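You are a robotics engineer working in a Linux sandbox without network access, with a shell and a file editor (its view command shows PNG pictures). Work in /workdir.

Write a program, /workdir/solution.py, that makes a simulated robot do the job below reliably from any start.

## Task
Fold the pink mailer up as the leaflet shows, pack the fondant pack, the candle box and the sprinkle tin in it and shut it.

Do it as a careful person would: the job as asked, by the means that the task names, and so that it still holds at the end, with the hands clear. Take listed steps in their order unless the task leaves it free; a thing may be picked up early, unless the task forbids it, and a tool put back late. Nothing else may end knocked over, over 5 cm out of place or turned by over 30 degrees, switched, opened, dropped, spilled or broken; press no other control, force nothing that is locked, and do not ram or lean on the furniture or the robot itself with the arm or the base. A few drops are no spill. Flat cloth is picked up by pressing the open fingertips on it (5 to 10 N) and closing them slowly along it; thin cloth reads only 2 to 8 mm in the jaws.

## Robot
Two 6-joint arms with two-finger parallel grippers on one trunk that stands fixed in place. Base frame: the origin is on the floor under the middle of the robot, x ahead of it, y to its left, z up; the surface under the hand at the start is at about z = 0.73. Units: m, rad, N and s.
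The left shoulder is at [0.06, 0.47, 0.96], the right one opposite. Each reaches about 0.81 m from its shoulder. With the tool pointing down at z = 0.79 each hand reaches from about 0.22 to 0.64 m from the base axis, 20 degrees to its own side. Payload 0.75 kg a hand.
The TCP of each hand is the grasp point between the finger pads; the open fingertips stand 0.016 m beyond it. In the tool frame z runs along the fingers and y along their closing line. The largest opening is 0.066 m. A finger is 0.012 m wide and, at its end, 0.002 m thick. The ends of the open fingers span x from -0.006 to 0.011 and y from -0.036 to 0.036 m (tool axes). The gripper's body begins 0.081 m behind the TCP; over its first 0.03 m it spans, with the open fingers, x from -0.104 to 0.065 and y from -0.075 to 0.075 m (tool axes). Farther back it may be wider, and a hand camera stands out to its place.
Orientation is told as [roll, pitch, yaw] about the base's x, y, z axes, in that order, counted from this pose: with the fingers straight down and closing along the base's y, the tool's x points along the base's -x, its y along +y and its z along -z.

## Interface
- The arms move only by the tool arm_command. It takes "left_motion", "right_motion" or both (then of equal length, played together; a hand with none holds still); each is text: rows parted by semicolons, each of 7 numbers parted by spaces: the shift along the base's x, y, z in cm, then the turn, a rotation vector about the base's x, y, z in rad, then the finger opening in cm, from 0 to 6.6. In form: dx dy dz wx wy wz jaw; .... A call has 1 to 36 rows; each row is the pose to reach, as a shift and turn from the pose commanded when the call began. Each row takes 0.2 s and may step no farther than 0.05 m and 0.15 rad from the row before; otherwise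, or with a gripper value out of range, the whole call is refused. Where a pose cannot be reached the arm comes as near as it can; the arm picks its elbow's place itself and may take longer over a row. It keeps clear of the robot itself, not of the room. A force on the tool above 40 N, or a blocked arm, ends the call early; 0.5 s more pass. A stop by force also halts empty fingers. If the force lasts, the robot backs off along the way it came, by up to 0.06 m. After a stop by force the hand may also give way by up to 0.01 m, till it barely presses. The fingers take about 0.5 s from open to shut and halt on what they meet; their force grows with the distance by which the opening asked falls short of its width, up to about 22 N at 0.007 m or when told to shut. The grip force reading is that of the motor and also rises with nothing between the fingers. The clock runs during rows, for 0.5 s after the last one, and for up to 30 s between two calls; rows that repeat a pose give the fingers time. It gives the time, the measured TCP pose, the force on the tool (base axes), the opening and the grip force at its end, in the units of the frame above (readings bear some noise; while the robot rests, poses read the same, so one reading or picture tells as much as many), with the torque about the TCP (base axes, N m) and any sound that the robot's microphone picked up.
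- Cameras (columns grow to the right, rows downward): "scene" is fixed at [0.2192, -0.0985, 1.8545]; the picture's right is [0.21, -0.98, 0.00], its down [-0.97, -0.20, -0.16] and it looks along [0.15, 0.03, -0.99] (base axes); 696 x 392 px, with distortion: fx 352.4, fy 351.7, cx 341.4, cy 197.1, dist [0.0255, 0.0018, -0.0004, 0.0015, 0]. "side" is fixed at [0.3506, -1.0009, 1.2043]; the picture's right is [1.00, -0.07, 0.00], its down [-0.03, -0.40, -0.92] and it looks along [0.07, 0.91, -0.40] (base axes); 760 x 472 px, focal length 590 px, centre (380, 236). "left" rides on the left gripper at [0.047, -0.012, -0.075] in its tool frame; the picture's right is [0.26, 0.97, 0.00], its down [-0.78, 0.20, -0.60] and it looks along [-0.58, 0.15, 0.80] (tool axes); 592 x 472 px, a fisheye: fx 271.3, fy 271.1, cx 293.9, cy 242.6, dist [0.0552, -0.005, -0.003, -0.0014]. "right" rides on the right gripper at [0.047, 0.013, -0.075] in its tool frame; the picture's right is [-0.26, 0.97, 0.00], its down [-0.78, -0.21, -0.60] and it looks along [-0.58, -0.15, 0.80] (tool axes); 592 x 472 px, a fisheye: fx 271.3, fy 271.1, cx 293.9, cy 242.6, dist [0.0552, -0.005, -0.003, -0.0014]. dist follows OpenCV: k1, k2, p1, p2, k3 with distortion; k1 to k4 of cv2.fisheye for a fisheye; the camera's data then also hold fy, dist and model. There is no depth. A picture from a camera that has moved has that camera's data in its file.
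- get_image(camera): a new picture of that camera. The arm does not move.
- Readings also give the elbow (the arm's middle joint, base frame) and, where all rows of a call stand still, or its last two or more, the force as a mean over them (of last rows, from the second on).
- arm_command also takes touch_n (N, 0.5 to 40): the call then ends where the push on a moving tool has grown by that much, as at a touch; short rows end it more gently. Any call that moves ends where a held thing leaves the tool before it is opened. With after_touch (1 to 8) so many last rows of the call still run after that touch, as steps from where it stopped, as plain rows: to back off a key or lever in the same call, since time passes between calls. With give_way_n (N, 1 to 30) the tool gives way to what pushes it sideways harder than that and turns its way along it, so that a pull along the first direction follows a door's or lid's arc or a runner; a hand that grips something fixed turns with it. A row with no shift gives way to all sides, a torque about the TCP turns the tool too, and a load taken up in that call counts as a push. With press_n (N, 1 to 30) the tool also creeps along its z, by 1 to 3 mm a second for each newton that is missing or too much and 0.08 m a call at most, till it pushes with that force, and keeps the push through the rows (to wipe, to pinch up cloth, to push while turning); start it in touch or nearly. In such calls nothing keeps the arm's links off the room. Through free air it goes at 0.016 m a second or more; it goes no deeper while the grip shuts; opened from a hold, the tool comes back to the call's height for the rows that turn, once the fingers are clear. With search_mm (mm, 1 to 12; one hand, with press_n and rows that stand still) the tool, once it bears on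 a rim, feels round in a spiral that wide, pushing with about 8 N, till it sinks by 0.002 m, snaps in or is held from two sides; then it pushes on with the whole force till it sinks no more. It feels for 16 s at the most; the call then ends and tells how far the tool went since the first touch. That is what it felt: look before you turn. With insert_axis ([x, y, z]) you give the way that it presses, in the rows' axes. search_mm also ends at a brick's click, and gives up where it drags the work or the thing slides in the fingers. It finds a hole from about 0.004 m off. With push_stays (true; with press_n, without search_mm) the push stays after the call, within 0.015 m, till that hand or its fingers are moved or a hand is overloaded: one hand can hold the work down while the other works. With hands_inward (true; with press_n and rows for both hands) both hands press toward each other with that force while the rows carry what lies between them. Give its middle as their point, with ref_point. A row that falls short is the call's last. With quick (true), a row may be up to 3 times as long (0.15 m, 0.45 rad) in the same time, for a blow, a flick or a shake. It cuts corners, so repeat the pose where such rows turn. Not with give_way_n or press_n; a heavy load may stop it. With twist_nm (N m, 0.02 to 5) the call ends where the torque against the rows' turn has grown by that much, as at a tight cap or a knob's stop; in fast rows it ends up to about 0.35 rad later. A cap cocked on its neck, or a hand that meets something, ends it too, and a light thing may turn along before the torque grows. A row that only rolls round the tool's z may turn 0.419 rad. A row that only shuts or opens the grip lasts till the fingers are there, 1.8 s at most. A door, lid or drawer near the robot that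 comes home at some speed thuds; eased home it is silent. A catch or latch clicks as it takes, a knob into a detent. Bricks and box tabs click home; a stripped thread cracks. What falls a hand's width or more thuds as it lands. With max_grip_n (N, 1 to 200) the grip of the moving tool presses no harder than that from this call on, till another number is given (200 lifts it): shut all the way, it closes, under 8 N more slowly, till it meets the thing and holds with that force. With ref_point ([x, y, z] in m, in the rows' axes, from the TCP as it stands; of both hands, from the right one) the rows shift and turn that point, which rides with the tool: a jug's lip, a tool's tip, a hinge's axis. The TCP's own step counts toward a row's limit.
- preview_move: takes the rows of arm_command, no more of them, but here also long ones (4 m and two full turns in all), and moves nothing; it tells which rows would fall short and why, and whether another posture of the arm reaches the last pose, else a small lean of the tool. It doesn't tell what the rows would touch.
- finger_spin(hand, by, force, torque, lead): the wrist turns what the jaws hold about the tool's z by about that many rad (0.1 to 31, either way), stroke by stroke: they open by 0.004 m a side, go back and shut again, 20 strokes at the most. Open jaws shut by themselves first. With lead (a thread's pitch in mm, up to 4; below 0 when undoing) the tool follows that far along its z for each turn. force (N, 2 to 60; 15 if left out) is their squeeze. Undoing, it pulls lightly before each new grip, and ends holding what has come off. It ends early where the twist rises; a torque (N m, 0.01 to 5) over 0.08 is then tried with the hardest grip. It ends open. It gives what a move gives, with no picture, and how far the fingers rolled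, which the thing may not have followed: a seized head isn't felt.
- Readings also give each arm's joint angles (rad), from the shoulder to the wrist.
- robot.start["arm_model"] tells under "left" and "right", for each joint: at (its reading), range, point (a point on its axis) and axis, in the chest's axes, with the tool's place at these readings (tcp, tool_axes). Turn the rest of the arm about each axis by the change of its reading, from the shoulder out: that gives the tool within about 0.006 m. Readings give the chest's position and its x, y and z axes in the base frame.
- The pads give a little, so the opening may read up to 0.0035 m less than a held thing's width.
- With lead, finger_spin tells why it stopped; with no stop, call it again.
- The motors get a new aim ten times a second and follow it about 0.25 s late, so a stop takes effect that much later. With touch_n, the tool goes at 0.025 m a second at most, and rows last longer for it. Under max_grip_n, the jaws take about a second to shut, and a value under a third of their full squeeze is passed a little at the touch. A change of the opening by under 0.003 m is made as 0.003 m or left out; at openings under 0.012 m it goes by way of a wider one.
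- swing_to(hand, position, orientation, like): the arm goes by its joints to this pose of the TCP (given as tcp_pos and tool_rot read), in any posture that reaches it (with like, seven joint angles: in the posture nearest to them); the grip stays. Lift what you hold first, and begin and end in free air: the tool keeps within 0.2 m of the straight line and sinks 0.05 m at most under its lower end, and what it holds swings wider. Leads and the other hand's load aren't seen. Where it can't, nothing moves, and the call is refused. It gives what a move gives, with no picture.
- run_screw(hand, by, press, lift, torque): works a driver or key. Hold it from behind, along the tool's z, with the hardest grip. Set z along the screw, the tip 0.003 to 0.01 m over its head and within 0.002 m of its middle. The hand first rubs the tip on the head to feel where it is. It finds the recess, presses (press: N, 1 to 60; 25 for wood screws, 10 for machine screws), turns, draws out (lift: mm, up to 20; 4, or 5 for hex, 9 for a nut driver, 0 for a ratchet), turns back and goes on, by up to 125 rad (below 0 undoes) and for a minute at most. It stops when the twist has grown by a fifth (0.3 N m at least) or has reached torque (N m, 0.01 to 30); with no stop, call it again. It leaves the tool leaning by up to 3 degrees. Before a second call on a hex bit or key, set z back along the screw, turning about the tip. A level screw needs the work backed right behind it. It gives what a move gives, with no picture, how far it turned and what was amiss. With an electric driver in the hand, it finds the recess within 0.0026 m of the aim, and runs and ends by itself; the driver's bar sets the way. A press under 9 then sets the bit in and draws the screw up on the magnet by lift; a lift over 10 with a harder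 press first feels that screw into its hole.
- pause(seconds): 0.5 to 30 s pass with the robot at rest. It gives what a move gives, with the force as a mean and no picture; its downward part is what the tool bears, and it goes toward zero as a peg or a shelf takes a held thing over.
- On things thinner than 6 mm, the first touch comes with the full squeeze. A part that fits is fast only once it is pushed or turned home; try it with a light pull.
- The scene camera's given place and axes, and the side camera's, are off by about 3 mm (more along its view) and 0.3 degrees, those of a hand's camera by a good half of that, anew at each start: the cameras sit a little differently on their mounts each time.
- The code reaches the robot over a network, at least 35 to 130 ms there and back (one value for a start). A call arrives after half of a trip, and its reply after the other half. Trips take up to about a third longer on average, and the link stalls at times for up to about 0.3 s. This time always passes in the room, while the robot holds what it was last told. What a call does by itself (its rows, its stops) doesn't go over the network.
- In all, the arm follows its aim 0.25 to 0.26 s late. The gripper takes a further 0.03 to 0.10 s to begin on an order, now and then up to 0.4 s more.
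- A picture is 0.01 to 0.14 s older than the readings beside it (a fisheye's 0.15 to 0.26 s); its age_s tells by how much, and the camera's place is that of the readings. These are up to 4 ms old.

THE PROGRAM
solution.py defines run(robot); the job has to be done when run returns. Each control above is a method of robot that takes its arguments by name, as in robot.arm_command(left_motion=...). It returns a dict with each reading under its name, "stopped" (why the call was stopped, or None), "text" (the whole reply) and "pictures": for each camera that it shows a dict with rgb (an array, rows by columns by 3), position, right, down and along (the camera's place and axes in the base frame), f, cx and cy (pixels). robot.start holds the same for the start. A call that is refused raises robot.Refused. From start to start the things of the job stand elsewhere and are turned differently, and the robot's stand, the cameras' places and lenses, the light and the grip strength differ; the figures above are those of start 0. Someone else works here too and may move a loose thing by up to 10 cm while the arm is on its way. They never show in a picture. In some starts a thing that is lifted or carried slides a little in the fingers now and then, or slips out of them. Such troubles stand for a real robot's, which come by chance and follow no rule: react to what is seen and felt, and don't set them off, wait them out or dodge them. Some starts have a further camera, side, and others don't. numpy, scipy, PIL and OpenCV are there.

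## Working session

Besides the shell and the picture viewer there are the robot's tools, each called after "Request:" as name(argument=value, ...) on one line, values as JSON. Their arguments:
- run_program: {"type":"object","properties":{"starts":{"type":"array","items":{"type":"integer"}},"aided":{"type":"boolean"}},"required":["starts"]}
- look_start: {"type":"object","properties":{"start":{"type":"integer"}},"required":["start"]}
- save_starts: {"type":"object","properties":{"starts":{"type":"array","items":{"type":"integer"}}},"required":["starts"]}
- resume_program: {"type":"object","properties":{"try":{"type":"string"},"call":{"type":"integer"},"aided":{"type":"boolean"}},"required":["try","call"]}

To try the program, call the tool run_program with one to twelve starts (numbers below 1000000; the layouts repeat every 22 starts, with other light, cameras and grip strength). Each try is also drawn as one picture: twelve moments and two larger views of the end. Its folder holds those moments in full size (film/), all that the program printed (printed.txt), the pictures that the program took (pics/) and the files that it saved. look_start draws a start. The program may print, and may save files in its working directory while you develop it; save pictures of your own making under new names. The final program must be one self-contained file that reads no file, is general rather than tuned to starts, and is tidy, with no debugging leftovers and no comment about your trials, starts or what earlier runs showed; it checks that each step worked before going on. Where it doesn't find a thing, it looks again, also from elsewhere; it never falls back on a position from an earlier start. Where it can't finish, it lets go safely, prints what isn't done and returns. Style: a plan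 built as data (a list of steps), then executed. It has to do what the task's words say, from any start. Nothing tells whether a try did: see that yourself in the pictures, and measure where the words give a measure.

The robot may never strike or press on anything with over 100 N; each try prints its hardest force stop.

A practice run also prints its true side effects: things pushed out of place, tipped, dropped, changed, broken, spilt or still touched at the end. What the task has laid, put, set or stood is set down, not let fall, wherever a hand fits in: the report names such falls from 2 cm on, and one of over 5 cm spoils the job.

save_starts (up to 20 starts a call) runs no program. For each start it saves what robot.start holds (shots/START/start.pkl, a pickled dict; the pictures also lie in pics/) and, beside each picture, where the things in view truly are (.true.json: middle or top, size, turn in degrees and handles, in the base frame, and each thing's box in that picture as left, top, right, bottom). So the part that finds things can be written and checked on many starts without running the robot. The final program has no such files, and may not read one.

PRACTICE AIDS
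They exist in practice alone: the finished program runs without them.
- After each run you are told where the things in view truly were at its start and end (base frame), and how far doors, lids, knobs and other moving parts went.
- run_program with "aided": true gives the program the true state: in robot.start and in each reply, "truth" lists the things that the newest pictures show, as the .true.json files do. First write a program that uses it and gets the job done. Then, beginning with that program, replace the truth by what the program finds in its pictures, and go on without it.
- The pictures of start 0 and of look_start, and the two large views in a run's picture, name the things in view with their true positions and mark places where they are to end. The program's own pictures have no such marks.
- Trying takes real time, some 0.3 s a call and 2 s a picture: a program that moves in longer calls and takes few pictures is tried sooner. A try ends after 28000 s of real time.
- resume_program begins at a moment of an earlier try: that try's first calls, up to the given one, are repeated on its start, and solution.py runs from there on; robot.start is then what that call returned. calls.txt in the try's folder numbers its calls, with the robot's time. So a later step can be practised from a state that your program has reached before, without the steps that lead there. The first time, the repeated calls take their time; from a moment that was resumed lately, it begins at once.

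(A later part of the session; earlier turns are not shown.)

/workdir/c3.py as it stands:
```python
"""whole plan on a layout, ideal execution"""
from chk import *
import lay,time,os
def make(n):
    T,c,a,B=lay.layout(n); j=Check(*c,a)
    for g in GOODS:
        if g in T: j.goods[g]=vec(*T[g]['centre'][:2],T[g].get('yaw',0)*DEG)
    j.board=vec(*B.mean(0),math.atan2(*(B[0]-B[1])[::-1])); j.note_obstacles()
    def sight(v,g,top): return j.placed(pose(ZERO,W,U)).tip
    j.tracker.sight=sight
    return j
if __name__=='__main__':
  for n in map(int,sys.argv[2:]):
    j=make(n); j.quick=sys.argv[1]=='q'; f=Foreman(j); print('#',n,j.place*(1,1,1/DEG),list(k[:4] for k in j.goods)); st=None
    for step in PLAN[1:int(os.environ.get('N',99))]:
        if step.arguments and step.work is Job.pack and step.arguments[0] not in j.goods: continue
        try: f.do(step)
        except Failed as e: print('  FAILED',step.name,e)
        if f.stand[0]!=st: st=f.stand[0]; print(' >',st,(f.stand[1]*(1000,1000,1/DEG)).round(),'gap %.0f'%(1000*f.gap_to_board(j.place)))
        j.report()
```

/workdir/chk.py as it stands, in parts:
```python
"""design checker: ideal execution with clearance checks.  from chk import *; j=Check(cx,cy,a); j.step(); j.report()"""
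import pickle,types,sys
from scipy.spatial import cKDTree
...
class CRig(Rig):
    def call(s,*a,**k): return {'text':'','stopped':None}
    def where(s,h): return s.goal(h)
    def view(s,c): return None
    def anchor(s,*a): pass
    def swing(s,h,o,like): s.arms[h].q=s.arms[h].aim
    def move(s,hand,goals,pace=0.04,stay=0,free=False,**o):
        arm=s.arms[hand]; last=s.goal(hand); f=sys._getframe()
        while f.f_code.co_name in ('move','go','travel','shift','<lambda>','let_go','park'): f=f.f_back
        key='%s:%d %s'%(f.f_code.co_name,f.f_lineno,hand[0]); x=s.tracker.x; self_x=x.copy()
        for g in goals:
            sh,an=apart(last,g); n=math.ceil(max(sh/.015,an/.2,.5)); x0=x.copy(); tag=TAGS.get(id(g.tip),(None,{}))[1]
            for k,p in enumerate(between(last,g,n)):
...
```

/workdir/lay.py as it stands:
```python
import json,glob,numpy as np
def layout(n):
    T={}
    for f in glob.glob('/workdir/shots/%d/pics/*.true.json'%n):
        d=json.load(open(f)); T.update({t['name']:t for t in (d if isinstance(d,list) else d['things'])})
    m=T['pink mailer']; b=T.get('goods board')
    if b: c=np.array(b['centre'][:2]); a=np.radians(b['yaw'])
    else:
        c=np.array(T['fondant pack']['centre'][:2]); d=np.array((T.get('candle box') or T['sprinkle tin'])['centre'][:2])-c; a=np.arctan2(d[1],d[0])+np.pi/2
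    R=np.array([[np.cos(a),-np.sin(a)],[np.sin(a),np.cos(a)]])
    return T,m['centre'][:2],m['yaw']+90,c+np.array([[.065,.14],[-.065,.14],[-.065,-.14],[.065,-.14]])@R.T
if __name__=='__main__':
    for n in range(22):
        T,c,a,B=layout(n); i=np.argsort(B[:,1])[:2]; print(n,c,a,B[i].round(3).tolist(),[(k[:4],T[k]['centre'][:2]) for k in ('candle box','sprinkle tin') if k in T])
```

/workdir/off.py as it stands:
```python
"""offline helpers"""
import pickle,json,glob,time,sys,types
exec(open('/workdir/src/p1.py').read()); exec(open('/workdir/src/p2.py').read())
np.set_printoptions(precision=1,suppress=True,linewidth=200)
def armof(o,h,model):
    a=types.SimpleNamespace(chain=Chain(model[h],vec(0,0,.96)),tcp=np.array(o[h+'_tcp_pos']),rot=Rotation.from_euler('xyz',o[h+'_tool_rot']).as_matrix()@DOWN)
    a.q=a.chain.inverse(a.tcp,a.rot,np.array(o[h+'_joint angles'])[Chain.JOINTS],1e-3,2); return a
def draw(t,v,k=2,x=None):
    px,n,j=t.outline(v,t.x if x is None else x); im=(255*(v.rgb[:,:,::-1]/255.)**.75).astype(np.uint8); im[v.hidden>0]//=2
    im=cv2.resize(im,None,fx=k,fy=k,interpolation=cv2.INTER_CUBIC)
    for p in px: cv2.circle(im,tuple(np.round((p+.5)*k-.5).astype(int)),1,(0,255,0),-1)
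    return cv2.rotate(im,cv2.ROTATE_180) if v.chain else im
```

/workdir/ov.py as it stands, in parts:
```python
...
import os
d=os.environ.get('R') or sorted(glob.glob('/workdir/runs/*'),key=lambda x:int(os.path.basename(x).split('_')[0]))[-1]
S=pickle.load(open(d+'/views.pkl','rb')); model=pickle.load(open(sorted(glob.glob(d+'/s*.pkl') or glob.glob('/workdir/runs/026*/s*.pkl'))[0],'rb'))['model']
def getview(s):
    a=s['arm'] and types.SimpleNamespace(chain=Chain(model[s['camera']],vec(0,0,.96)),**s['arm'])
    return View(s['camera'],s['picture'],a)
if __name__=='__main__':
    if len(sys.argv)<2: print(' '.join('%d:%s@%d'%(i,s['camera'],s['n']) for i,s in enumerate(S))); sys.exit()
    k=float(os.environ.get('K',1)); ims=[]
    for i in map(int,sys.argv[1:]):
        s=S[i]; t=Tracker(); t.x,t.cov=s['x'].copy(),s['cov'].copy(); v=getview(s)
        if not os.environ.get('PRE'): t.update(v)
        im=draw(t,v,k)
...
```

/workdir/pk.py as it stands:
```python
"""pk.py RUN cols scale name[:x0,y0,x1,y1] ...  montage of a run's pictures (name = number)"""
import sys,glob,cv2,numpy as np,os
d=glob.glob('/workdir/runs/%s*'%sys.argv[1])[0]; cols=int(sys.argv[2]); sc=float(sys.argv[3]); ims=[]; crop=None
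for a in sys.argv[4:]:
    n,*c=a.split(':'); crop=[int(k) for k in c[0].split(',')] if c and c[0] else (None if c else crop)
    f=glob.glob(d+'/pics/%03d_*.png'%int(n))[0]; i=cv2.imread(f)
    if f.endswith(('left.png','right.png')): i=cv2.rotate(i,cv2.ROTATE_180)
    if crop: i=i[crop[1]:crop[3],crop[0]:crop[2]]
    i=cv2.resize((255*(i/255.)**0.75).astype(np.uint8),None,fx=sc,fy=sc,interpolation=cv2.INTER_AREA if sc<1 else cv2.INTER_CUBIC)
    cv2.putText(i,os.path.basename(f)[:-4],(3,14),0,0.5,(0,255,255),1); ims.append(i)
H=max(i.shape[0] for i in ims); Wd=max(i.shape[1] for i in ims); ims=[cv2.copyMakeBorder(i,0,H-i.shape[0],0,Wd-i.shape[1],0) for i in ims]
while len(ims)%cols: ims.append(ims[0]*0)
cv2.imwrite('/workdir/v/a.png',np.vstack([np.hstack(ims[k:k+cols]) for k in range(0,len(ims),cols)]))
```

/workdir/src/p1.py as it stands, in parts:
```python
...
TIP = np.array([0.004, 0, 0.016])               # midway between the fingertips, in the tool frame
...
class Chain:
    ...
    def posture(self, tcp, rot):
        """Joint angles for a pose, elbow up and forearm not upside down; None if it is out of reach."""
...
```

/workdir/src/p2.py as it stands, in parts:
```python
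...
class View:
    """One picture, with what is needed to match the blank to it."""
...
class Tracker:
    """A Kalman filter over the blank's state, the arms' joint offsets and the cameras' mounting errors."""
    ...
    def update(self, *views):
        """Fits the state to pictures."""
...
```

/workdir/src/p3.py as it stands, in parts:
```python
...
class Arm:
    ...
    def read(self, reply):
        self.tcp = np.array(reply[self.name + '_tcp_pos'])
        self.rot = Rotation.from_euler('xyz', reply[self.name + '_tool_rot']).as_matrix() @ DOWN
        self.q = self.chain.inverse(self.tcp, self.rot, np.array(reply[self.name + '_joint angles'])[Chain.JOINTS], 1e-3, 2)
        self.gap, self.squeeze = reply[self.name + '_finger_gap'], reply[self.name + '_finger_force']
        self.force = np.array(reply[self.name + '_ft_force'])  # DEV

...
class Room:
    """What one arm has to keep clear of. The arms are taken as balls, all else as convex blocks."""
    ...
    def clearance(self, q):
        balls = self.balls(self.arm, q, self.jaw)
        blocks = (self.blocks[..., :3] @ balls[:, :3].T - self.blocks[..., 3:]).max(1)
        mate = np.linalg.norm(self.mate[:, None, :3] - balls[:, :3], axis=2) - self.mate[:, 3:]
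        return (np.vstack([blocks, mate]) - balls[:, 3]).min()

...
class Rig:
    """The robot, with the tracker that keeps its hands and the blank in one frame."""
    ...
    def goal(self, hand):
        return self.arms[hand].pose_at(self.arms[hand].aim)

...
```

```bash
cd /workdir; ls -la --time-style=full-iso runs/051*/s0.pkl runs/051*/log.txt | awk '{print $7,$9}'; for d in runs/051*; do echo $d; cat $d/log.txt; done
```

```text
00:17:54.562563102 runs/051_start0/log.txt
00:11:05.125571607 runs/051_start0/s0.pkl
00:20:29.794223870 runs/051_start18/log.txt
00:11:05.120326617 runs/051_start18/s0.pkl
00:14:42.963223565 runs/051_start3/log.txt
00:11:07.638634467 runs/051_start3/s0.pkl
00:18:39.774552988 runs/051_start7/log.txt
00:11:07.496148986 runs/051_start7/s0.pkl
runs/051_start0
== s0 t=0 0 find the mailer and the goods
   TRUE (0.299 -0.285 -5)
== s12 t=7 1 lift the back wall
   drag [ 359. -270.]
   FORCE 27 [array([-8., 17., 30.]), array([5., 0., 0.])]
    @33 [102.3 119.9   5.7] err [-1.  -0.6 -0. ] push [ 0.  0. -7.] F [-11. -10.  15.] | -0.0 [0.359, -0.275] -4.0
    @35 [100.2 106.4   9.5] err [-0.1 -1.1 -2.3] push [0. 0. 0.] F [11. 10. -6.] | -0.0 [0.358, -0.275] -4.0
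    @40 [ 99.5 106.2   6.2] err [-0.8 -1.3  0.4] push [ 0.  0. -3.] F [-6. -6.  8.] | -0.0 [0.359, -0.275] -4.0
    @42 [ 97.9 107.3   6.4] err [ 0.5 -0.3  0.7] push [-8.  0. -1.] F [17.  7. -3.] | -0.0 [0.358, -0.275] -4.0
    @44 [ 97.5 107.4   6.3] err [ 0.2 -0.1  0.6] push [-15.   0.   0.] F [24.  6. -4.] | -0.0 [0.358, -0.275] -4.0
    @46 [ 95.  105.5  19.1] err [-0.2 -2.  -5. ] push [-15.   0.  -1.] F [24.  4. -7.] | 10.1 [0.356, -0.276] -4.0
    @48 [ 71.6 102.2  57.4] err [ 1.2 -4.  -2.9] push [-6.  0. -5.] F [14.  5.  0.] | 56.5 [0.354, -0.277] -5.0
   TRUE@wait (0.354 -0.277 -5) back=57 lbe=6
    @52 [ 79.6 109.4  37.6] err [-8.4  2.2 -5.4] push [-3. -0. -2.] F [-10.  -8.   3.] | 21.1 [0.354, -0.277] -5.0
    @54 [ 90.  108.9  71. ] err [ 0.5 -1.5 -1.9] push [0. 0. 0.] F [-0. -0. -6.] | 21.1 [0.354, -0.277] -5.0
   measure@58   back 21/21
   TRUE back=21 lbe=1
== s59 t=74 2 fold the back wall up
   TRUE@wait back=138 lid=7 lbe=-4
   measure@75   back 77/78
   TRUE back=78 lid=1
== s76 t=115 3 lift the front wall
   drag [ 394. -270.]
    @101 [-106.8   74.5    4.8] err [-0.6 -0.5  0.7] push [ 0.  0. -7.] F [-1. -3. 18.] | 0.0 [0.397, -0.269] -6.0
    @103 [-102.8   75.7    8.5] err [-0.6  0.7 -1.6] push [0. 0. 0.] F [-4. -5.  0.] | 0.0 [0.397, -0.269] -6.0
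    @107 [-101.9   74.6    4.1] err [ 0.3 -0.4  0.1] push [ 0.  0. -3.] F [-0. -2.  7.] | 0.0 [0.397, -0.269] -6.0
    @109 [-97.8  73.8   4.4] err [ 1.4 -1.2  0.3] push [ 6. -0. -1.] F [-10.  -7.   3.] | 0.1 [0.397, -0.269] -6.0
    @111 [-93.3  71.1   4.9] err [ 5.9 -3.9  0.8] push [13. -0. -0.] F [-13.  -7.   1.] | 0.3 [0.404, -0.269] -5.0
    @113 [-90.7  70.7  21.7] err [ 6.3 -4.3 -1.3] push [13.  0. -1.] F [-10.  -1.  -8.] | 13.8 [0.404, -0.269] -4.0
    @115 [-58.7  68.8  71.9] err [ 4.4 -6.2 -2.8] push [ 4. -0. -5.] F [-5. -6.  2.] | 2.8 [0.405, -0.269] -4.0
   TRUE@wait (0.405 -0.269 -4) back=73
    @119 [-85.6  73.8  55.5] err [ 3.8 -1.2  1.2] push [ 2.  0. -2.] F [ 1. -0.  4.] | 2.8 [0.405, -0.269] -4.0
    @121 [-91.5  74.4  84.5] err [-0.4 -0.6  0.2] push [0. 0. 0.] F [ 1. -1. -6.] | 2.8 [0.405, -0.269] -4.0
   measure@125   front 4/3
   FAILED@125 the front wall slipped off the finger ['lift_front_wall:1107']
== s136 t=220 3 lift the front wall
    @146 [-106.3   73.6    4.5] err [-0.6 -1.4  0.5] push [ 0.  0. -7.] F [-2. -1. 16.] | 2.8 [0.406, -0.271] -4.0
    @148 [-101.4   75.5    9.1] err [ 0.3  0.5 -0.9] push [0. 0. 0.] F [-4. -4.  2.] | 2.8 [0.406, -0.271] -4.0
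    @150 [-100.7   75.6    4.3] err [1.  0.6 0.2] push [ 0.  0. -3.] F [-3. -3.  7.] | 2.8 [0.406, -0.271] -4.0
    @152 [-97.3  74.7   4.2] err [ 1.4 -0.3  0.1] push [ 6. -0. -1.] F [-9. -6.  3.] | 2.7 [0.406, -0.271] -4.0
    @154 [-93.8  72.1   4.6] err [ 4.9 -2.9  0.6] push [13.  0. -1.] F [-13.  -5.   3.] | 3.1 [0.411, -0.271] -3.0
    @156 [-90.1  71.8  22.3] err [ 5.3 -3.2 -0.5] push [13. -0. -1.] F [-11.  -2.  -8.] | 17.1 [0.412, -0.27] -3.0
    @158 [-63.2  69.9  66.2] err [-0.8 -5.1 -4.7] push [ 4. -0. -5.] F [-8. -7.  0.] | 72.7 [0.415, -0.27] -2.0
   TRUE@wait (0.415 -0.270 -2) front=74
    @162 [-85.6  72.8  50.6] err [ 3.2 -2.2  0.1] push [ 2.  0. -2.] F [0. 2. 3.] | 41.0 [0.415, -0.27] -2.0
    @164 [-90.2  73.8  80.5] err [ 0.4 -1.2 -0. ] push [0. 0. 0.] F [ 1. -1. -6.] | 41.0 [0.415, -0.27] -2.0
   measure@168   front 42/41
   TRUE front=41
== s170 t=274 end
runs/051_start18
== s0 t=0 0 find the mailer and the goods
   TRUE (0.309 -0.138 31)
== s12 t=8 1 lift the back wall
   swivel
   drag [ 396. -308.]
   TRUE (0.323 -0.228 0)
   drag [ 351. -270.]
   drag [ 351. -270.]
   FORCE 62 [array([-5., 13., 32.]), array([-12.,  -9.,   1.])]
    @67 [101.4 119.9   7. ] err [-1.9 -0.7  1.3] push [ 0.  0. -7.] F [-10.  -7.  16.] | -0.0 [0.358, -0.261] -2.0
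    @69 [100.3 105.9   9.2] err [ 0.  -1.6 -2.5] push [0. 0. 0.] F [12. 10. -6.] | -0.0 [0.358, -0.261] -2.0
    @72 [ 99.2 105.6   6.2] err [-1.2 -2.   0.4] push [ 0.  0. -3.] F [-3. -2.  9.] | -0.0 [0.358, -0.261] -2.0
    @74 [ 97.3 105.7   6.1] err [-0.  -1.8  0.4] push [-8.  0. -1.] F [19.  8. -3.] | -0.0 [0.358, -0.261] -2.0
    @76 [ 96.6 105.5   6.4] err [-0.7 -2.   0.6] push [-15.   0.   0.] F [21.  5. -3.] | 0.0 [0.358, -0.261] -2.0
    @78 [ 93.6 103.6  17.7] err [-1.7 -3.9 -6.3] push [-15.   0.  -1.] F [22.  4. -5.] | 9.0 [0.355, -0.262] -2.0
    @80 [ 54.8 106.1  48.5] err [-15.7  -0.1 -11.8] push [-6. -0. -5.] F [ 9.  8. -4.] | 7.8 [0.352, -0.264] -3.0
   TRUE@wait (0.352 -0.264 -3) back=8
    @84 [ 79.7 108.2  37.4] err [-8.3  1.  -5.5] push [-3.  0. -2.] F [-9. -6.  2.] | 7.8 [0.352, -0.264] -3.0
    @86 [ 91.1 107.6  71.5] err [ 1.6 -2.9 -1.4] push [0. 0. 0.] F [ 1. -1. -6.] | 7.8 [0.352, -0.264] -3.0
   measure@90   back 8/8
   FAILED@90 the back wall slipped off the finger ['lift_back_wall:1078']
== s101 t=141 1 lift the back wall
   look l@104 90/236  
   FORCE 106 [array([-8., 17., 31.]), array([ 5.,  1., -0.])]
   look r@110 64/52  
    @112 [ 98.3 106.8  12.4] err [-0.4 -0.8 -1.8] push [0. 0. 0.] F [11.  9. -6.] | 8.1 [0.354, -0.266] -3.0
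    @115 [ 97.1 105.4   7. ] err [-1.6 -2.3 -1.2] push [0. 0. 0.] F [-10.  -7.   4.] | 6.0 [0.354, -0.266] -3.0
    @117 [ 95.6 107.3   6.5] err [-0.  -0.4 -1.6] push [-7. -0. -2.] F [18.  7. -4.] | 6.8 [0.354, -0.266] -3.0
    @119 [ 95.2 107.2   6.8] err [-0.5 -0.5 -1.4] push [-15.  -0.  -2.] F [22.  6. -3.] | 7.0 [0.353, -0.266] -3.0
    @121 [ 90.8 106.3  24.5] err [-0.5 -1.4 -1.5] push [-14.  -0.  -2.] F [21.  5. -2.] | 21.9 [0.353, -0.266] -3.0
    @123 [ 70.5 104.1  52.1] err [-0.7 -2.  -1.2] push [-6.  0. -5.] F [13.  6.  1.] | 60.1 [0.353, -0.266] -3.0
   TRUE@wait back=61 lbe=18 lw=-10
    @127 [ 87.4 105.6  34.9] err [ 0.1 -1.7 -1. ] push [-3.  0. -2.] F [-6. -6.  3.] | 33.1 [0.353, -0.267] -3.0
    @129 [ 88.5 111.4  67.6] err [-0.3  0.8  1.7] push [0. 0. 0.] F [-0.  0. -6.] | 25.6 [0.353, -0.267] -3.0
   measure@133   back 26/26
   TRUE (0.353 -0.267 -3) back=26 lbe=6 lw=-1
== s134 t=185 2 fold the back wall up
   TRUE@wait back=137 lid=7 lbe=-3
   measure@150   back 78/78
   TRUE back=78 lid=1 lbe=1
== s151 t=226 3 lift the front wall
   drag [ 396. -270.]
   FORCE 170 [array([-9., 14., 30.]), array([ 4.,  0., -1.])]
    @176 [-105.4   73.5    5.1] err [ 0.8 -1.5  1.1] push [ 0.  0. -7.] F [-2. -5. 18.] | 0.0 [0.397, -0.266] -3.0
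    @178 [-102.7   74.8    9.3] err [-0.5 -0.2 -0.7] push [0. 0. 0.] F [-5. -6.  2.] | 0.0 [0.397, -0.266] -3.0
    @180 [-100.8   75.7    4.5] err [1.4 0.7 0.5] push [ 0.  0. -3.] F [-3. -2.  7.] | 0.0 [0.397, -0.266] -3.0
    @182 [-98.1  75.5   4.6] err [1.1 0.5 0.6] push [ 6. -0. -1.] F [-12.  -8.   6.] | -0.0 [0.397, -0.266] -3.0
    @184 [-93.2  73.    5. ] err [ 6. -2.  1.] push [13.  0. -0.] F [-14.  -6.   4.] | 0.3 [0.403, -0.266] -2.0
    @186 [-90.9  72.6  22.5] err [ 5.9 -2.4 -0.4] push [13.  0. -1.] F [-10.  -1.  -9.] | 13.9 [0.404, -0.266] -2.0
    @188 [-59.6  69.3  69.7] err [ 3.5 -5.7 -4.6] push [ 4. -0. -5.] F [-6. -6.  1.] | 2.5 [0.406, -0.266] -2.0
   TRUE@wait (0.406 -0.266 -2) back=73
    @192 [-86.8  70.8  51.9] err [ 2.5 -4.2 -1.9] push [ 2. -0. -2.] F [-3. -2.  2.] | 2.5 [0.406, -0.266] -2.0
    @194 [-89.8  73.6  82.2] err [ 1.3 -1.4 -1.7] push [0. 0. 0.] F [-0. -0. -6.] | 2.5 [0.406, -0.266] -2.0
   measure@198   front 3/2
   FAILED@198 the front wall slipped off the finger ['lift_front_wall:1107']
== s209 t=328 3 lift the front wall
    @219 [-105.5   72.3    4.9] err [ 0.2 -2.7  0.9] push [ 0.  0. -7.] F [-0. -1. 23.] | 2.5 [0.407, -0.268] -1.0
    @221 [-101.7   73.2    7.7] err [ 0.  -1.8 -2.3] push [0. 0. 0.] F [-4. -4.  1.] | 2.5 [0.407, -0.268] -1.0
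    @224 [-98.9  78.3   4.6] err [2.9 3.3 0.5] push [ 0.  0. -3.] F [-2. -1.  7.] | 2.4 [0.407, -0.268] -1.0
    @226 [-97.6  77.1   5.2] err [1.2 2.1 1.1] push [ 6. -0. -1.] F [-10.  -3.   2.] | 2.7 [0.407, -0.268] -1.0
    @228 [-94.4  75.3   6.1] err [4.4 0.3 2. ] push [13. -0. -1.] F [-15.  -3.   2.] | 3.5 [0.411, -0.268] -1.0
    @230 [-91.4  74.9  22.7] err [ 4.3 -0.1 -0.2] push [13.  0. -1.] F [-10.   1.  -9.] | 16.7 [0.411, -0.268] -1.0
    @232 [-63.   71.3  66.7] err [-0.5 -3.7 -4.7] push [ 4.  0. -5.] F [-8. -6.  1.] | 73.8 [0.416, -0.268] 0.0
   TRUE@wait (0.416 -0.268 0) front=75
    @236 [-85.8  75.   51.3] err [ 3.  -0.   0.3] push [ 2.  0. -2.] F [1. 1. 3.] | 41.2 [0.416, -0.268] 0.0
    @238 [-90.4  74.6  78.5] err [ 0.2 -0.4 -2.5] push [0. 0. 0.] F [-1. -1. -6.] | 41.2 [0.416, -0.268] 0.0
   measure@242   front 41/41
   TRUE front=41
== s244 t=382 end
runs/051_start3
== s0 t=0 0 find the mailer and the goods
   TRUE (0.361 -0.303 7)
== s11 t=7 1 lift the back wall
   drag [ 337. -270.]
    @32 [101.7 119.9   8.9] err [-1.7 -0.6  3.2] push [ 0.  0. -7.] F [-8. -4. 19.] | -0.0 [0.342, -0.285] 8.0
    @34 [100.2 108.5   9.2] err [-0.1  1.  -2.5] push [0. 0. 0.] F [12.  9. -5.] | -0.0 [0.342, -0.285] 8.0
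    @37 [ 99.6 106.4   5.7] err [-0.7 -1.1 -0. ] push [ 0.  0. -3.] F [-9. -4.  8.] | -0.0 [0.342, -0.285] 8.0
    @39 [ 97.3 106.    5.7] err [-0.  -1.5  0. ] push [-8. -0. -1.] F [19.  5. -4.] | -0.0 [0.342, -0.285] 8.0
    @41 [ 96.1 105.2   6. ] err [-1.2 -2.3  0.3] push [-15.  -0.   0.] F [24.  4. -2.] | 0.0 [0.341, -0.285] 8.0
    @43 [ 90.1 102.6  17.7] err [-5.1 -4.9 -6.4] push [-15.   0.  -1.] F [18.  0. -6.] | 9.0 [0.335, -0.288] 8.0
    @45 [ 55.6 106.4  48.2] err [-14.8   0.2 -12.1] push [-6.  0. -5.] F [ 9.  5. -4.] | 8.9 [0.335, -0.288] 8.0
   TRUE@wait (0.335 -0.288 8) back=9
    @49 [ 81.8 107.9  37.5] err [-6.2  0.6 -5.4] push [-3.  0. -2.] F [-10.  -5.   2.] | 8.9 [0.335, -0.288] 8.0
    @51 [ 91.6 108.8  74.3] err [ 2.1 -1.7  1.4] push [0. 0. 0.] F [ 0. -1. -5.] | 8.9 [0.335, -0.288] 8.0
   measure@55   back 9/9
   FAILED@55 the back wall slipped off the finger ['lift_back_wall:1078']
== s66 t=87 1 lift the back wall
   look l@69 81/228  
   TEXT 71 left hand out of reach, approached as far as the arm can: row 7 (row 7: the arm would meet the robot's body; short by 0.009 m and 0.017 rad)
   FAILED@71 the left arm stopped short (out of reach) ['hold_flap:942', 'press_on:934']
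== s80 t=104 1 lift the back wall
   look l@83 85/223  
   FAILED@85 the left arm stopped short (out of reach) ['hold_flap:942', 'press_on:934']
   TRUE (0.335 -0.291 8)
== s94 t=120 1 lift the back wall
   drag [ 337. -270.]
   look r@98 60/230  
   FAILED@112 the left arm stopped short (out of reach) ['hold_flap:942', 'press_on:934']
   TRUE (0.337 -0.288 7)
STOP
runs/051_start7
== s0 t=0 0 find the mailer and the goods
   TRUE (0.306 -0.347 -56)
== s11 t=7 1 lift the back wall
   swivel
   TRUE (0.341 -0.304 -28)
   swivel
   TRUE (0.350 -0.277 -5)
    @46 [103.4 121.1   6.7] err [0.1 0.6 1. ] push [ 0.  0. -7.] F [-11.  -9.  14.] | -0.0 [0.35, -0.277] -5.0
    @48 [100.  108.1  12.7] err [-0.3  0.6  0.9] push [0. 0. 0.] F [11. 10. -5.] | -0.0 [0.35, -0.277] -5.0
    @50 [ 99.3 105.    6.2] err [-1.1 -2.5  0.5] push [ 0.  0. -3.] F [-8. -5. 11.] | -0.0 [0.35, -0.277] -5.0
    @52 [ 96.7 105.2   6.4] err [-0.7 -2.4  0.6] push [-8.  0. -1.] F [20.  8. -5.] | -0.0 [0.35, -0.277] -5.0
    @54 [ 96.4 105.3   6.3] err [-0.9 -2.2  0.5] push [-15.   0.   0.] F [21.  5. -5.] | -0.0 [0.35, -0.277] -5.0
    @56 [ 93.  104.   18.8] err [-2.2 -3.6 -5.3] push [-15.   0.  -1.] F [23.  4. -7.] | 10.1 [0.347, -0.278] -5.0
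    @58 [ 71.4 101.5  56.7] err [ 1.  -4.7 -3.6] push [-6. -0. -5.] F [14.  6.  1.] | 56.4 [0.346, -0.278] -5.0
   TRUE@wait (0.346 -0.278 -5) back=57 lbe=5
    @62 [ 81.7 108.5  39.4] err [-6.4  1.3 -3.5] push [-3. -0. -2.] F [-9. -7.  3.] | 20.7 [0.346, -0.278] -5.0
    @64 [ 90.6 109.1  75.4] err [ 1.1 -1.4  2.5] push [0. 0. 0.] F [-0. -1. -5.] | 20.7 [0.346, -0.278] -5.0
   measure@68   back 20/21
   TRUE back=21 lbe=1
== s69 t=94 2 fold the back wall up
   TRUE@wait back=139 lid=8 lbe=-7
   measure@85   back 79/79
   TRUE back=79 lid=1 lbe=-1
== s86 t=135 3 lift the front wall
   drag [ 394. -285.]
    @111 [-106.    75.4    3.7] err [ 0.2  0.4 -0.3] push [ 0.  0. -7.] F [-4. -2. 13.] | 0.0 [0.394, -0.281] -5.0
    @113 [-99.7  77.2  10.8] err [2.4 2.2 0.8] push [0. 0. 0.] F [-3. -5.  2.] | 0.0 [0.394, -0.281] -5.0
    @119 [-101.5   75.6    4.1] err [0.7 0.6 0.1] push [ 0.  0. -3.] F [-1. -5.  6.] | 0.0 [0.394, -0.281] -5.0
    @121 [-96.9  75.    4.6] err [ 2.2 -0.   0.6] push [ 6.  0. -1.] F [-9. -3.  4.] | -0.0 [0.395, -0.281] -5.0
    @123 [-93.7  74.2   5.4] err [ 5.5 -0.8  1.4] push [13.  0. -0.] F [-11.  -2.   4.] | 0.4 [0.398, -0.281] -4.0
    @125 [-91.9  74.   22.9] err [ 5. -1. -0.] push [13.  0. -1.] F [-9.  2. -9.] | 14.3 [0.399, -0.281] -4.0
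    @127 [-60.   70.   70.5] err [ 3.1 -5.  -4. ] push [ 4. -0. -5.] F [-6. -6.  2.] | 2.3 [0.4, -0.281] -4.0
   TRUE@wait (0.400 -0.281 -4) back=74
    @131 [-86.7  73.7  54.3] err [ 2.7 -1.3  0.1] push [ 2.  0. -2.] F [2. 1. 3.] | 2.3 [0.4, -0.281] -4.0
    @133 [-92.   74.1  82.9] err [-0.9 -0.9 -1.3] push [0. 0. 0.] F [ 1. -1. -7.] | 2.3 [0.4, -0.281] -4.0
   measure@137   front 2/2
   FAILED@137 the front wall slipped off the finger ['lift_front_wall:1107']
== s148 t=243 3 lift the front wall
    @158 [-108.4   75.7    3.7] err [-2.5  0.7 -0.4] push [ 0.  0. -7.] F [-3. -1. 19.] | 2.3 [0.4, -0.281] -4.0
    @160 [-103.6   74.1    7.4] err [-1.7 -0.9 -2.6] push [0. 0. 0.] F [-4. -5.  0.] | 2.3 [0.4, -0.281] -4.0
    @163 [-101.4   75.5    4.8] err [0.5 0.5 0.8] push [ 0.  0. -3.] F [-2. -2.  4.] | 2.3 [0.4, -0.281] -4.0
    @165 [-97.2  73.    6. ] err [ 1.6 -2.   2. ] push [ 6. -0. -1.] F [-11.  -6.   4.] | 2.8 [0.4, -0.281] -4.0
    @167 [-94.5  72.2   6.5] err [ 4.3 -2.8  2.5] push [13.  0. -1.] F [-15.  -4.   3.] | 3.1 [0.403, -0.281] -3.0
    @169 [-91.1  71.4  22.4] err [ 4.9 -3.6 -0.5] push [13.  0. -1.] F [-10.  -0.  -9.] | 15.5 [0.405, -0.28] -3.0
    @171 [-66.3  70.1  65.9] err [-3.7 -4.9 -6.2] push [ 4. -0. -5.] F [-7. -3.  0.] | 70.2 [0.409, -0.28] -2.0
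   TRUE@wait (0.409 -0.280 -2) front=72
    @175 [-85.4  73.   54. ] err [ 3.6 -2.   2.3] push [ 2.  0. -2.] F [1. 0. 4.] | 39.7 [0.409, -0.28] -2.0
    @177 [-91.7  73.8  80.2] err [-0.9 -1.2 -1.5] push [0. 0. 0.] F [ 0. -1. -6.] | 39.7 [0.409, -0.28] -2.0
   measure@181   front 41/40
   TRUE front=40
== s183 t=297 end
```

```bash
cd /workdir && python3 - <<'EOF'
s=open('ov.py').read()
s=s.replace("    return View(s['camera'],s['picture'],a)","    p=dict(s['picture']); p['rgb']=cv2.imdecode(p['rgb'],1) if p['rgb'].ndim<3 else p['rgb']\n    return View(s['camera'],p,a)")
s=s.replace("d=os.environ.get('R') or","d=(os.environ.get('R') and glob.glob('/workdir/runs/%s*'%os.environ['R'])[0]) or")
s=s.replace("        s=S[i]; t=Tracker()","        s=[s for s in S if s['n']==i][0]; t=Tracker()").replace("' '.join('%d:%s@%d'%(i,s['camera'],s['n'])","' '.join('%s@%d'%(s['camera'][0],s['n'])")
s=s.replace("if not os.environ.get('PRE'): t.update(v)","if not os.environ.get('PRE'): print(i,t.update(v))")
open('ov.py','w').write(s)
EOF
R=051_start18 python3 ov.py; R=051_start18 PRE=1 K=1.15 python3 ov.py 99 100 103 110
```

```text
l@5 r@6 s@7 l@8 r@9 s@10 l@11 r@14 s@21 l@22 r@23 r@25 s@32 l@33 r@34 r@37 s@44 l@45 r@46 r@48 s@55 l@56 r@57 l@59 r@63 r@65 r@88 l@89 s@90 s@99 l@100 r@101 l@103 s@104 r@108 r@110 r@131 l@132 s@133 l@138 r@148 l@149 s@150 r@156 s@164 l@165 r@166 l@168 r@172 r@174 r@196 l@197 s@198 s@207 l@208 r@209 l@211 r@215 r@217 r@240 l@241 s@242
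```

View /workdir/v/a.png

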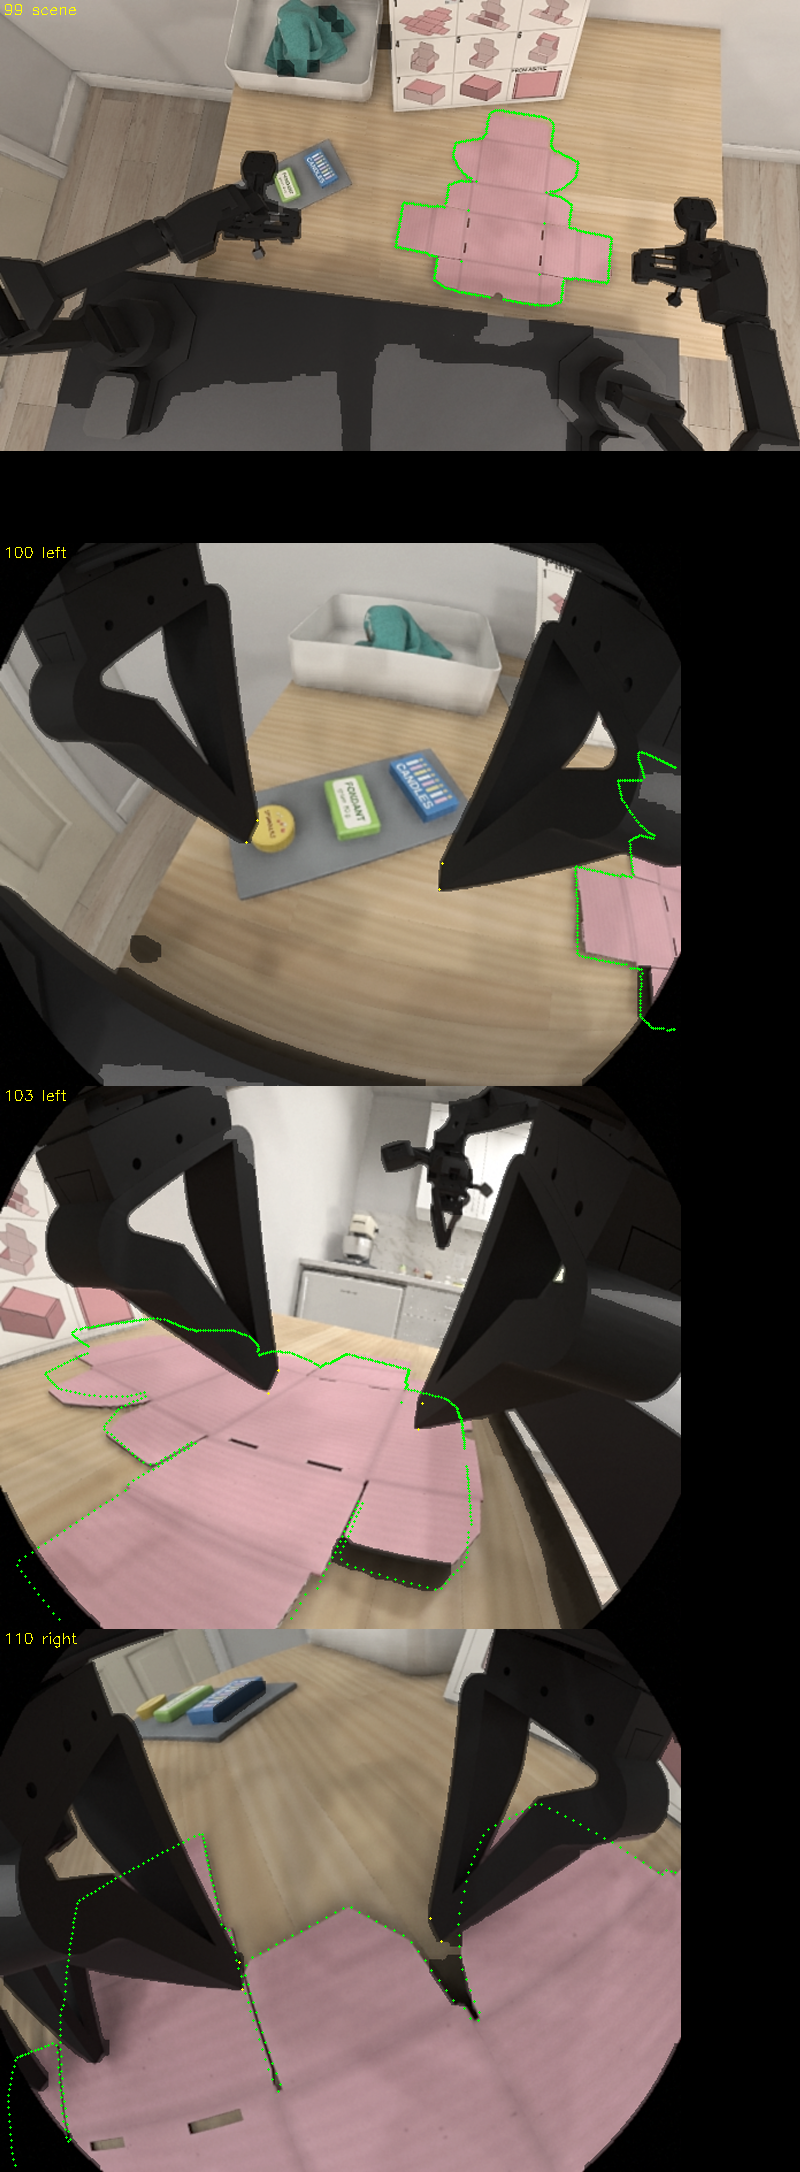

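```bash
cd /workdir
python3 - <<'EOF'
s=open('chk.py').read()
s=s.replace("    def view(s,c): return None\n","""    def view(s,c): return None
    def travel(s,h,goal):
        arm=s.arms[h]; q=arm.chain.posture(goal.tip-goal.rot@TIP,goal.rot); f=sys._getframe()
        while f.f_code.co_name in ('travel','park'): f=f.f_back
        if q is not None and os.environ.get('T'):
            r=Room(s,h,max(arm.jaw,goal.jaw)); c=r.clearance(arm.aim)*1000,r.clearance(q)*1000
            if min(c)<16: print('      travel %s:%d %s from %.0f to %.0f'%(f.f_code.co_name,f.f_lineno,h[0],*c))
        Rig.travel(s,h,goal)
""").replace("import pickle,types,sys","import pickle,types,sys,os")
open('chk.py','w').write(s)
EOF
T=1 N=99 python3 c3.py q 0
```

```text
# 0 [ 0.3  -0.28 -5.  ] ['cand', 'fond', 'spri']
 > back wall [ 358. -270.   -5.] gap 37
      travel crease_back_wall:343 r from 56 to -45
 > front wall [ 395. -270.   -5.] gap 38
 > right ears [ 400. -270.   10.] gap 40
      travel crease_ear:394 r from 51 to 16
 > right wall [ 400. -270.   35.] gap 53
      travel do:114 r from 10 to 56
      travel hold_back_wall:206 l from 28 to 15
      travel crease_wall_top:456 r from 56 to -14
      travel carry:268 r from 2 to 32
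      travel crease_ear:394 r from 56 to 14
 > left side [ 360. -210.  193.] gap 94
   crease_ear:396 r table 8 @152
   crease_ear:399 r table 8 @152
      travel crease_ear:394 r from 39 to 16
      travel crease_wall_top:456 r from 26 to 2
      travel carry:268 r from 2 to 32
      travel pack:604 l from 9 to 18
 > packing [ 335. -110.  280.] gap 50
      travel pack:604 l from 9 to 13
      travel pack:604 l from 10 to 24
 > lid [ 335. -175.  353.] gap 73
```

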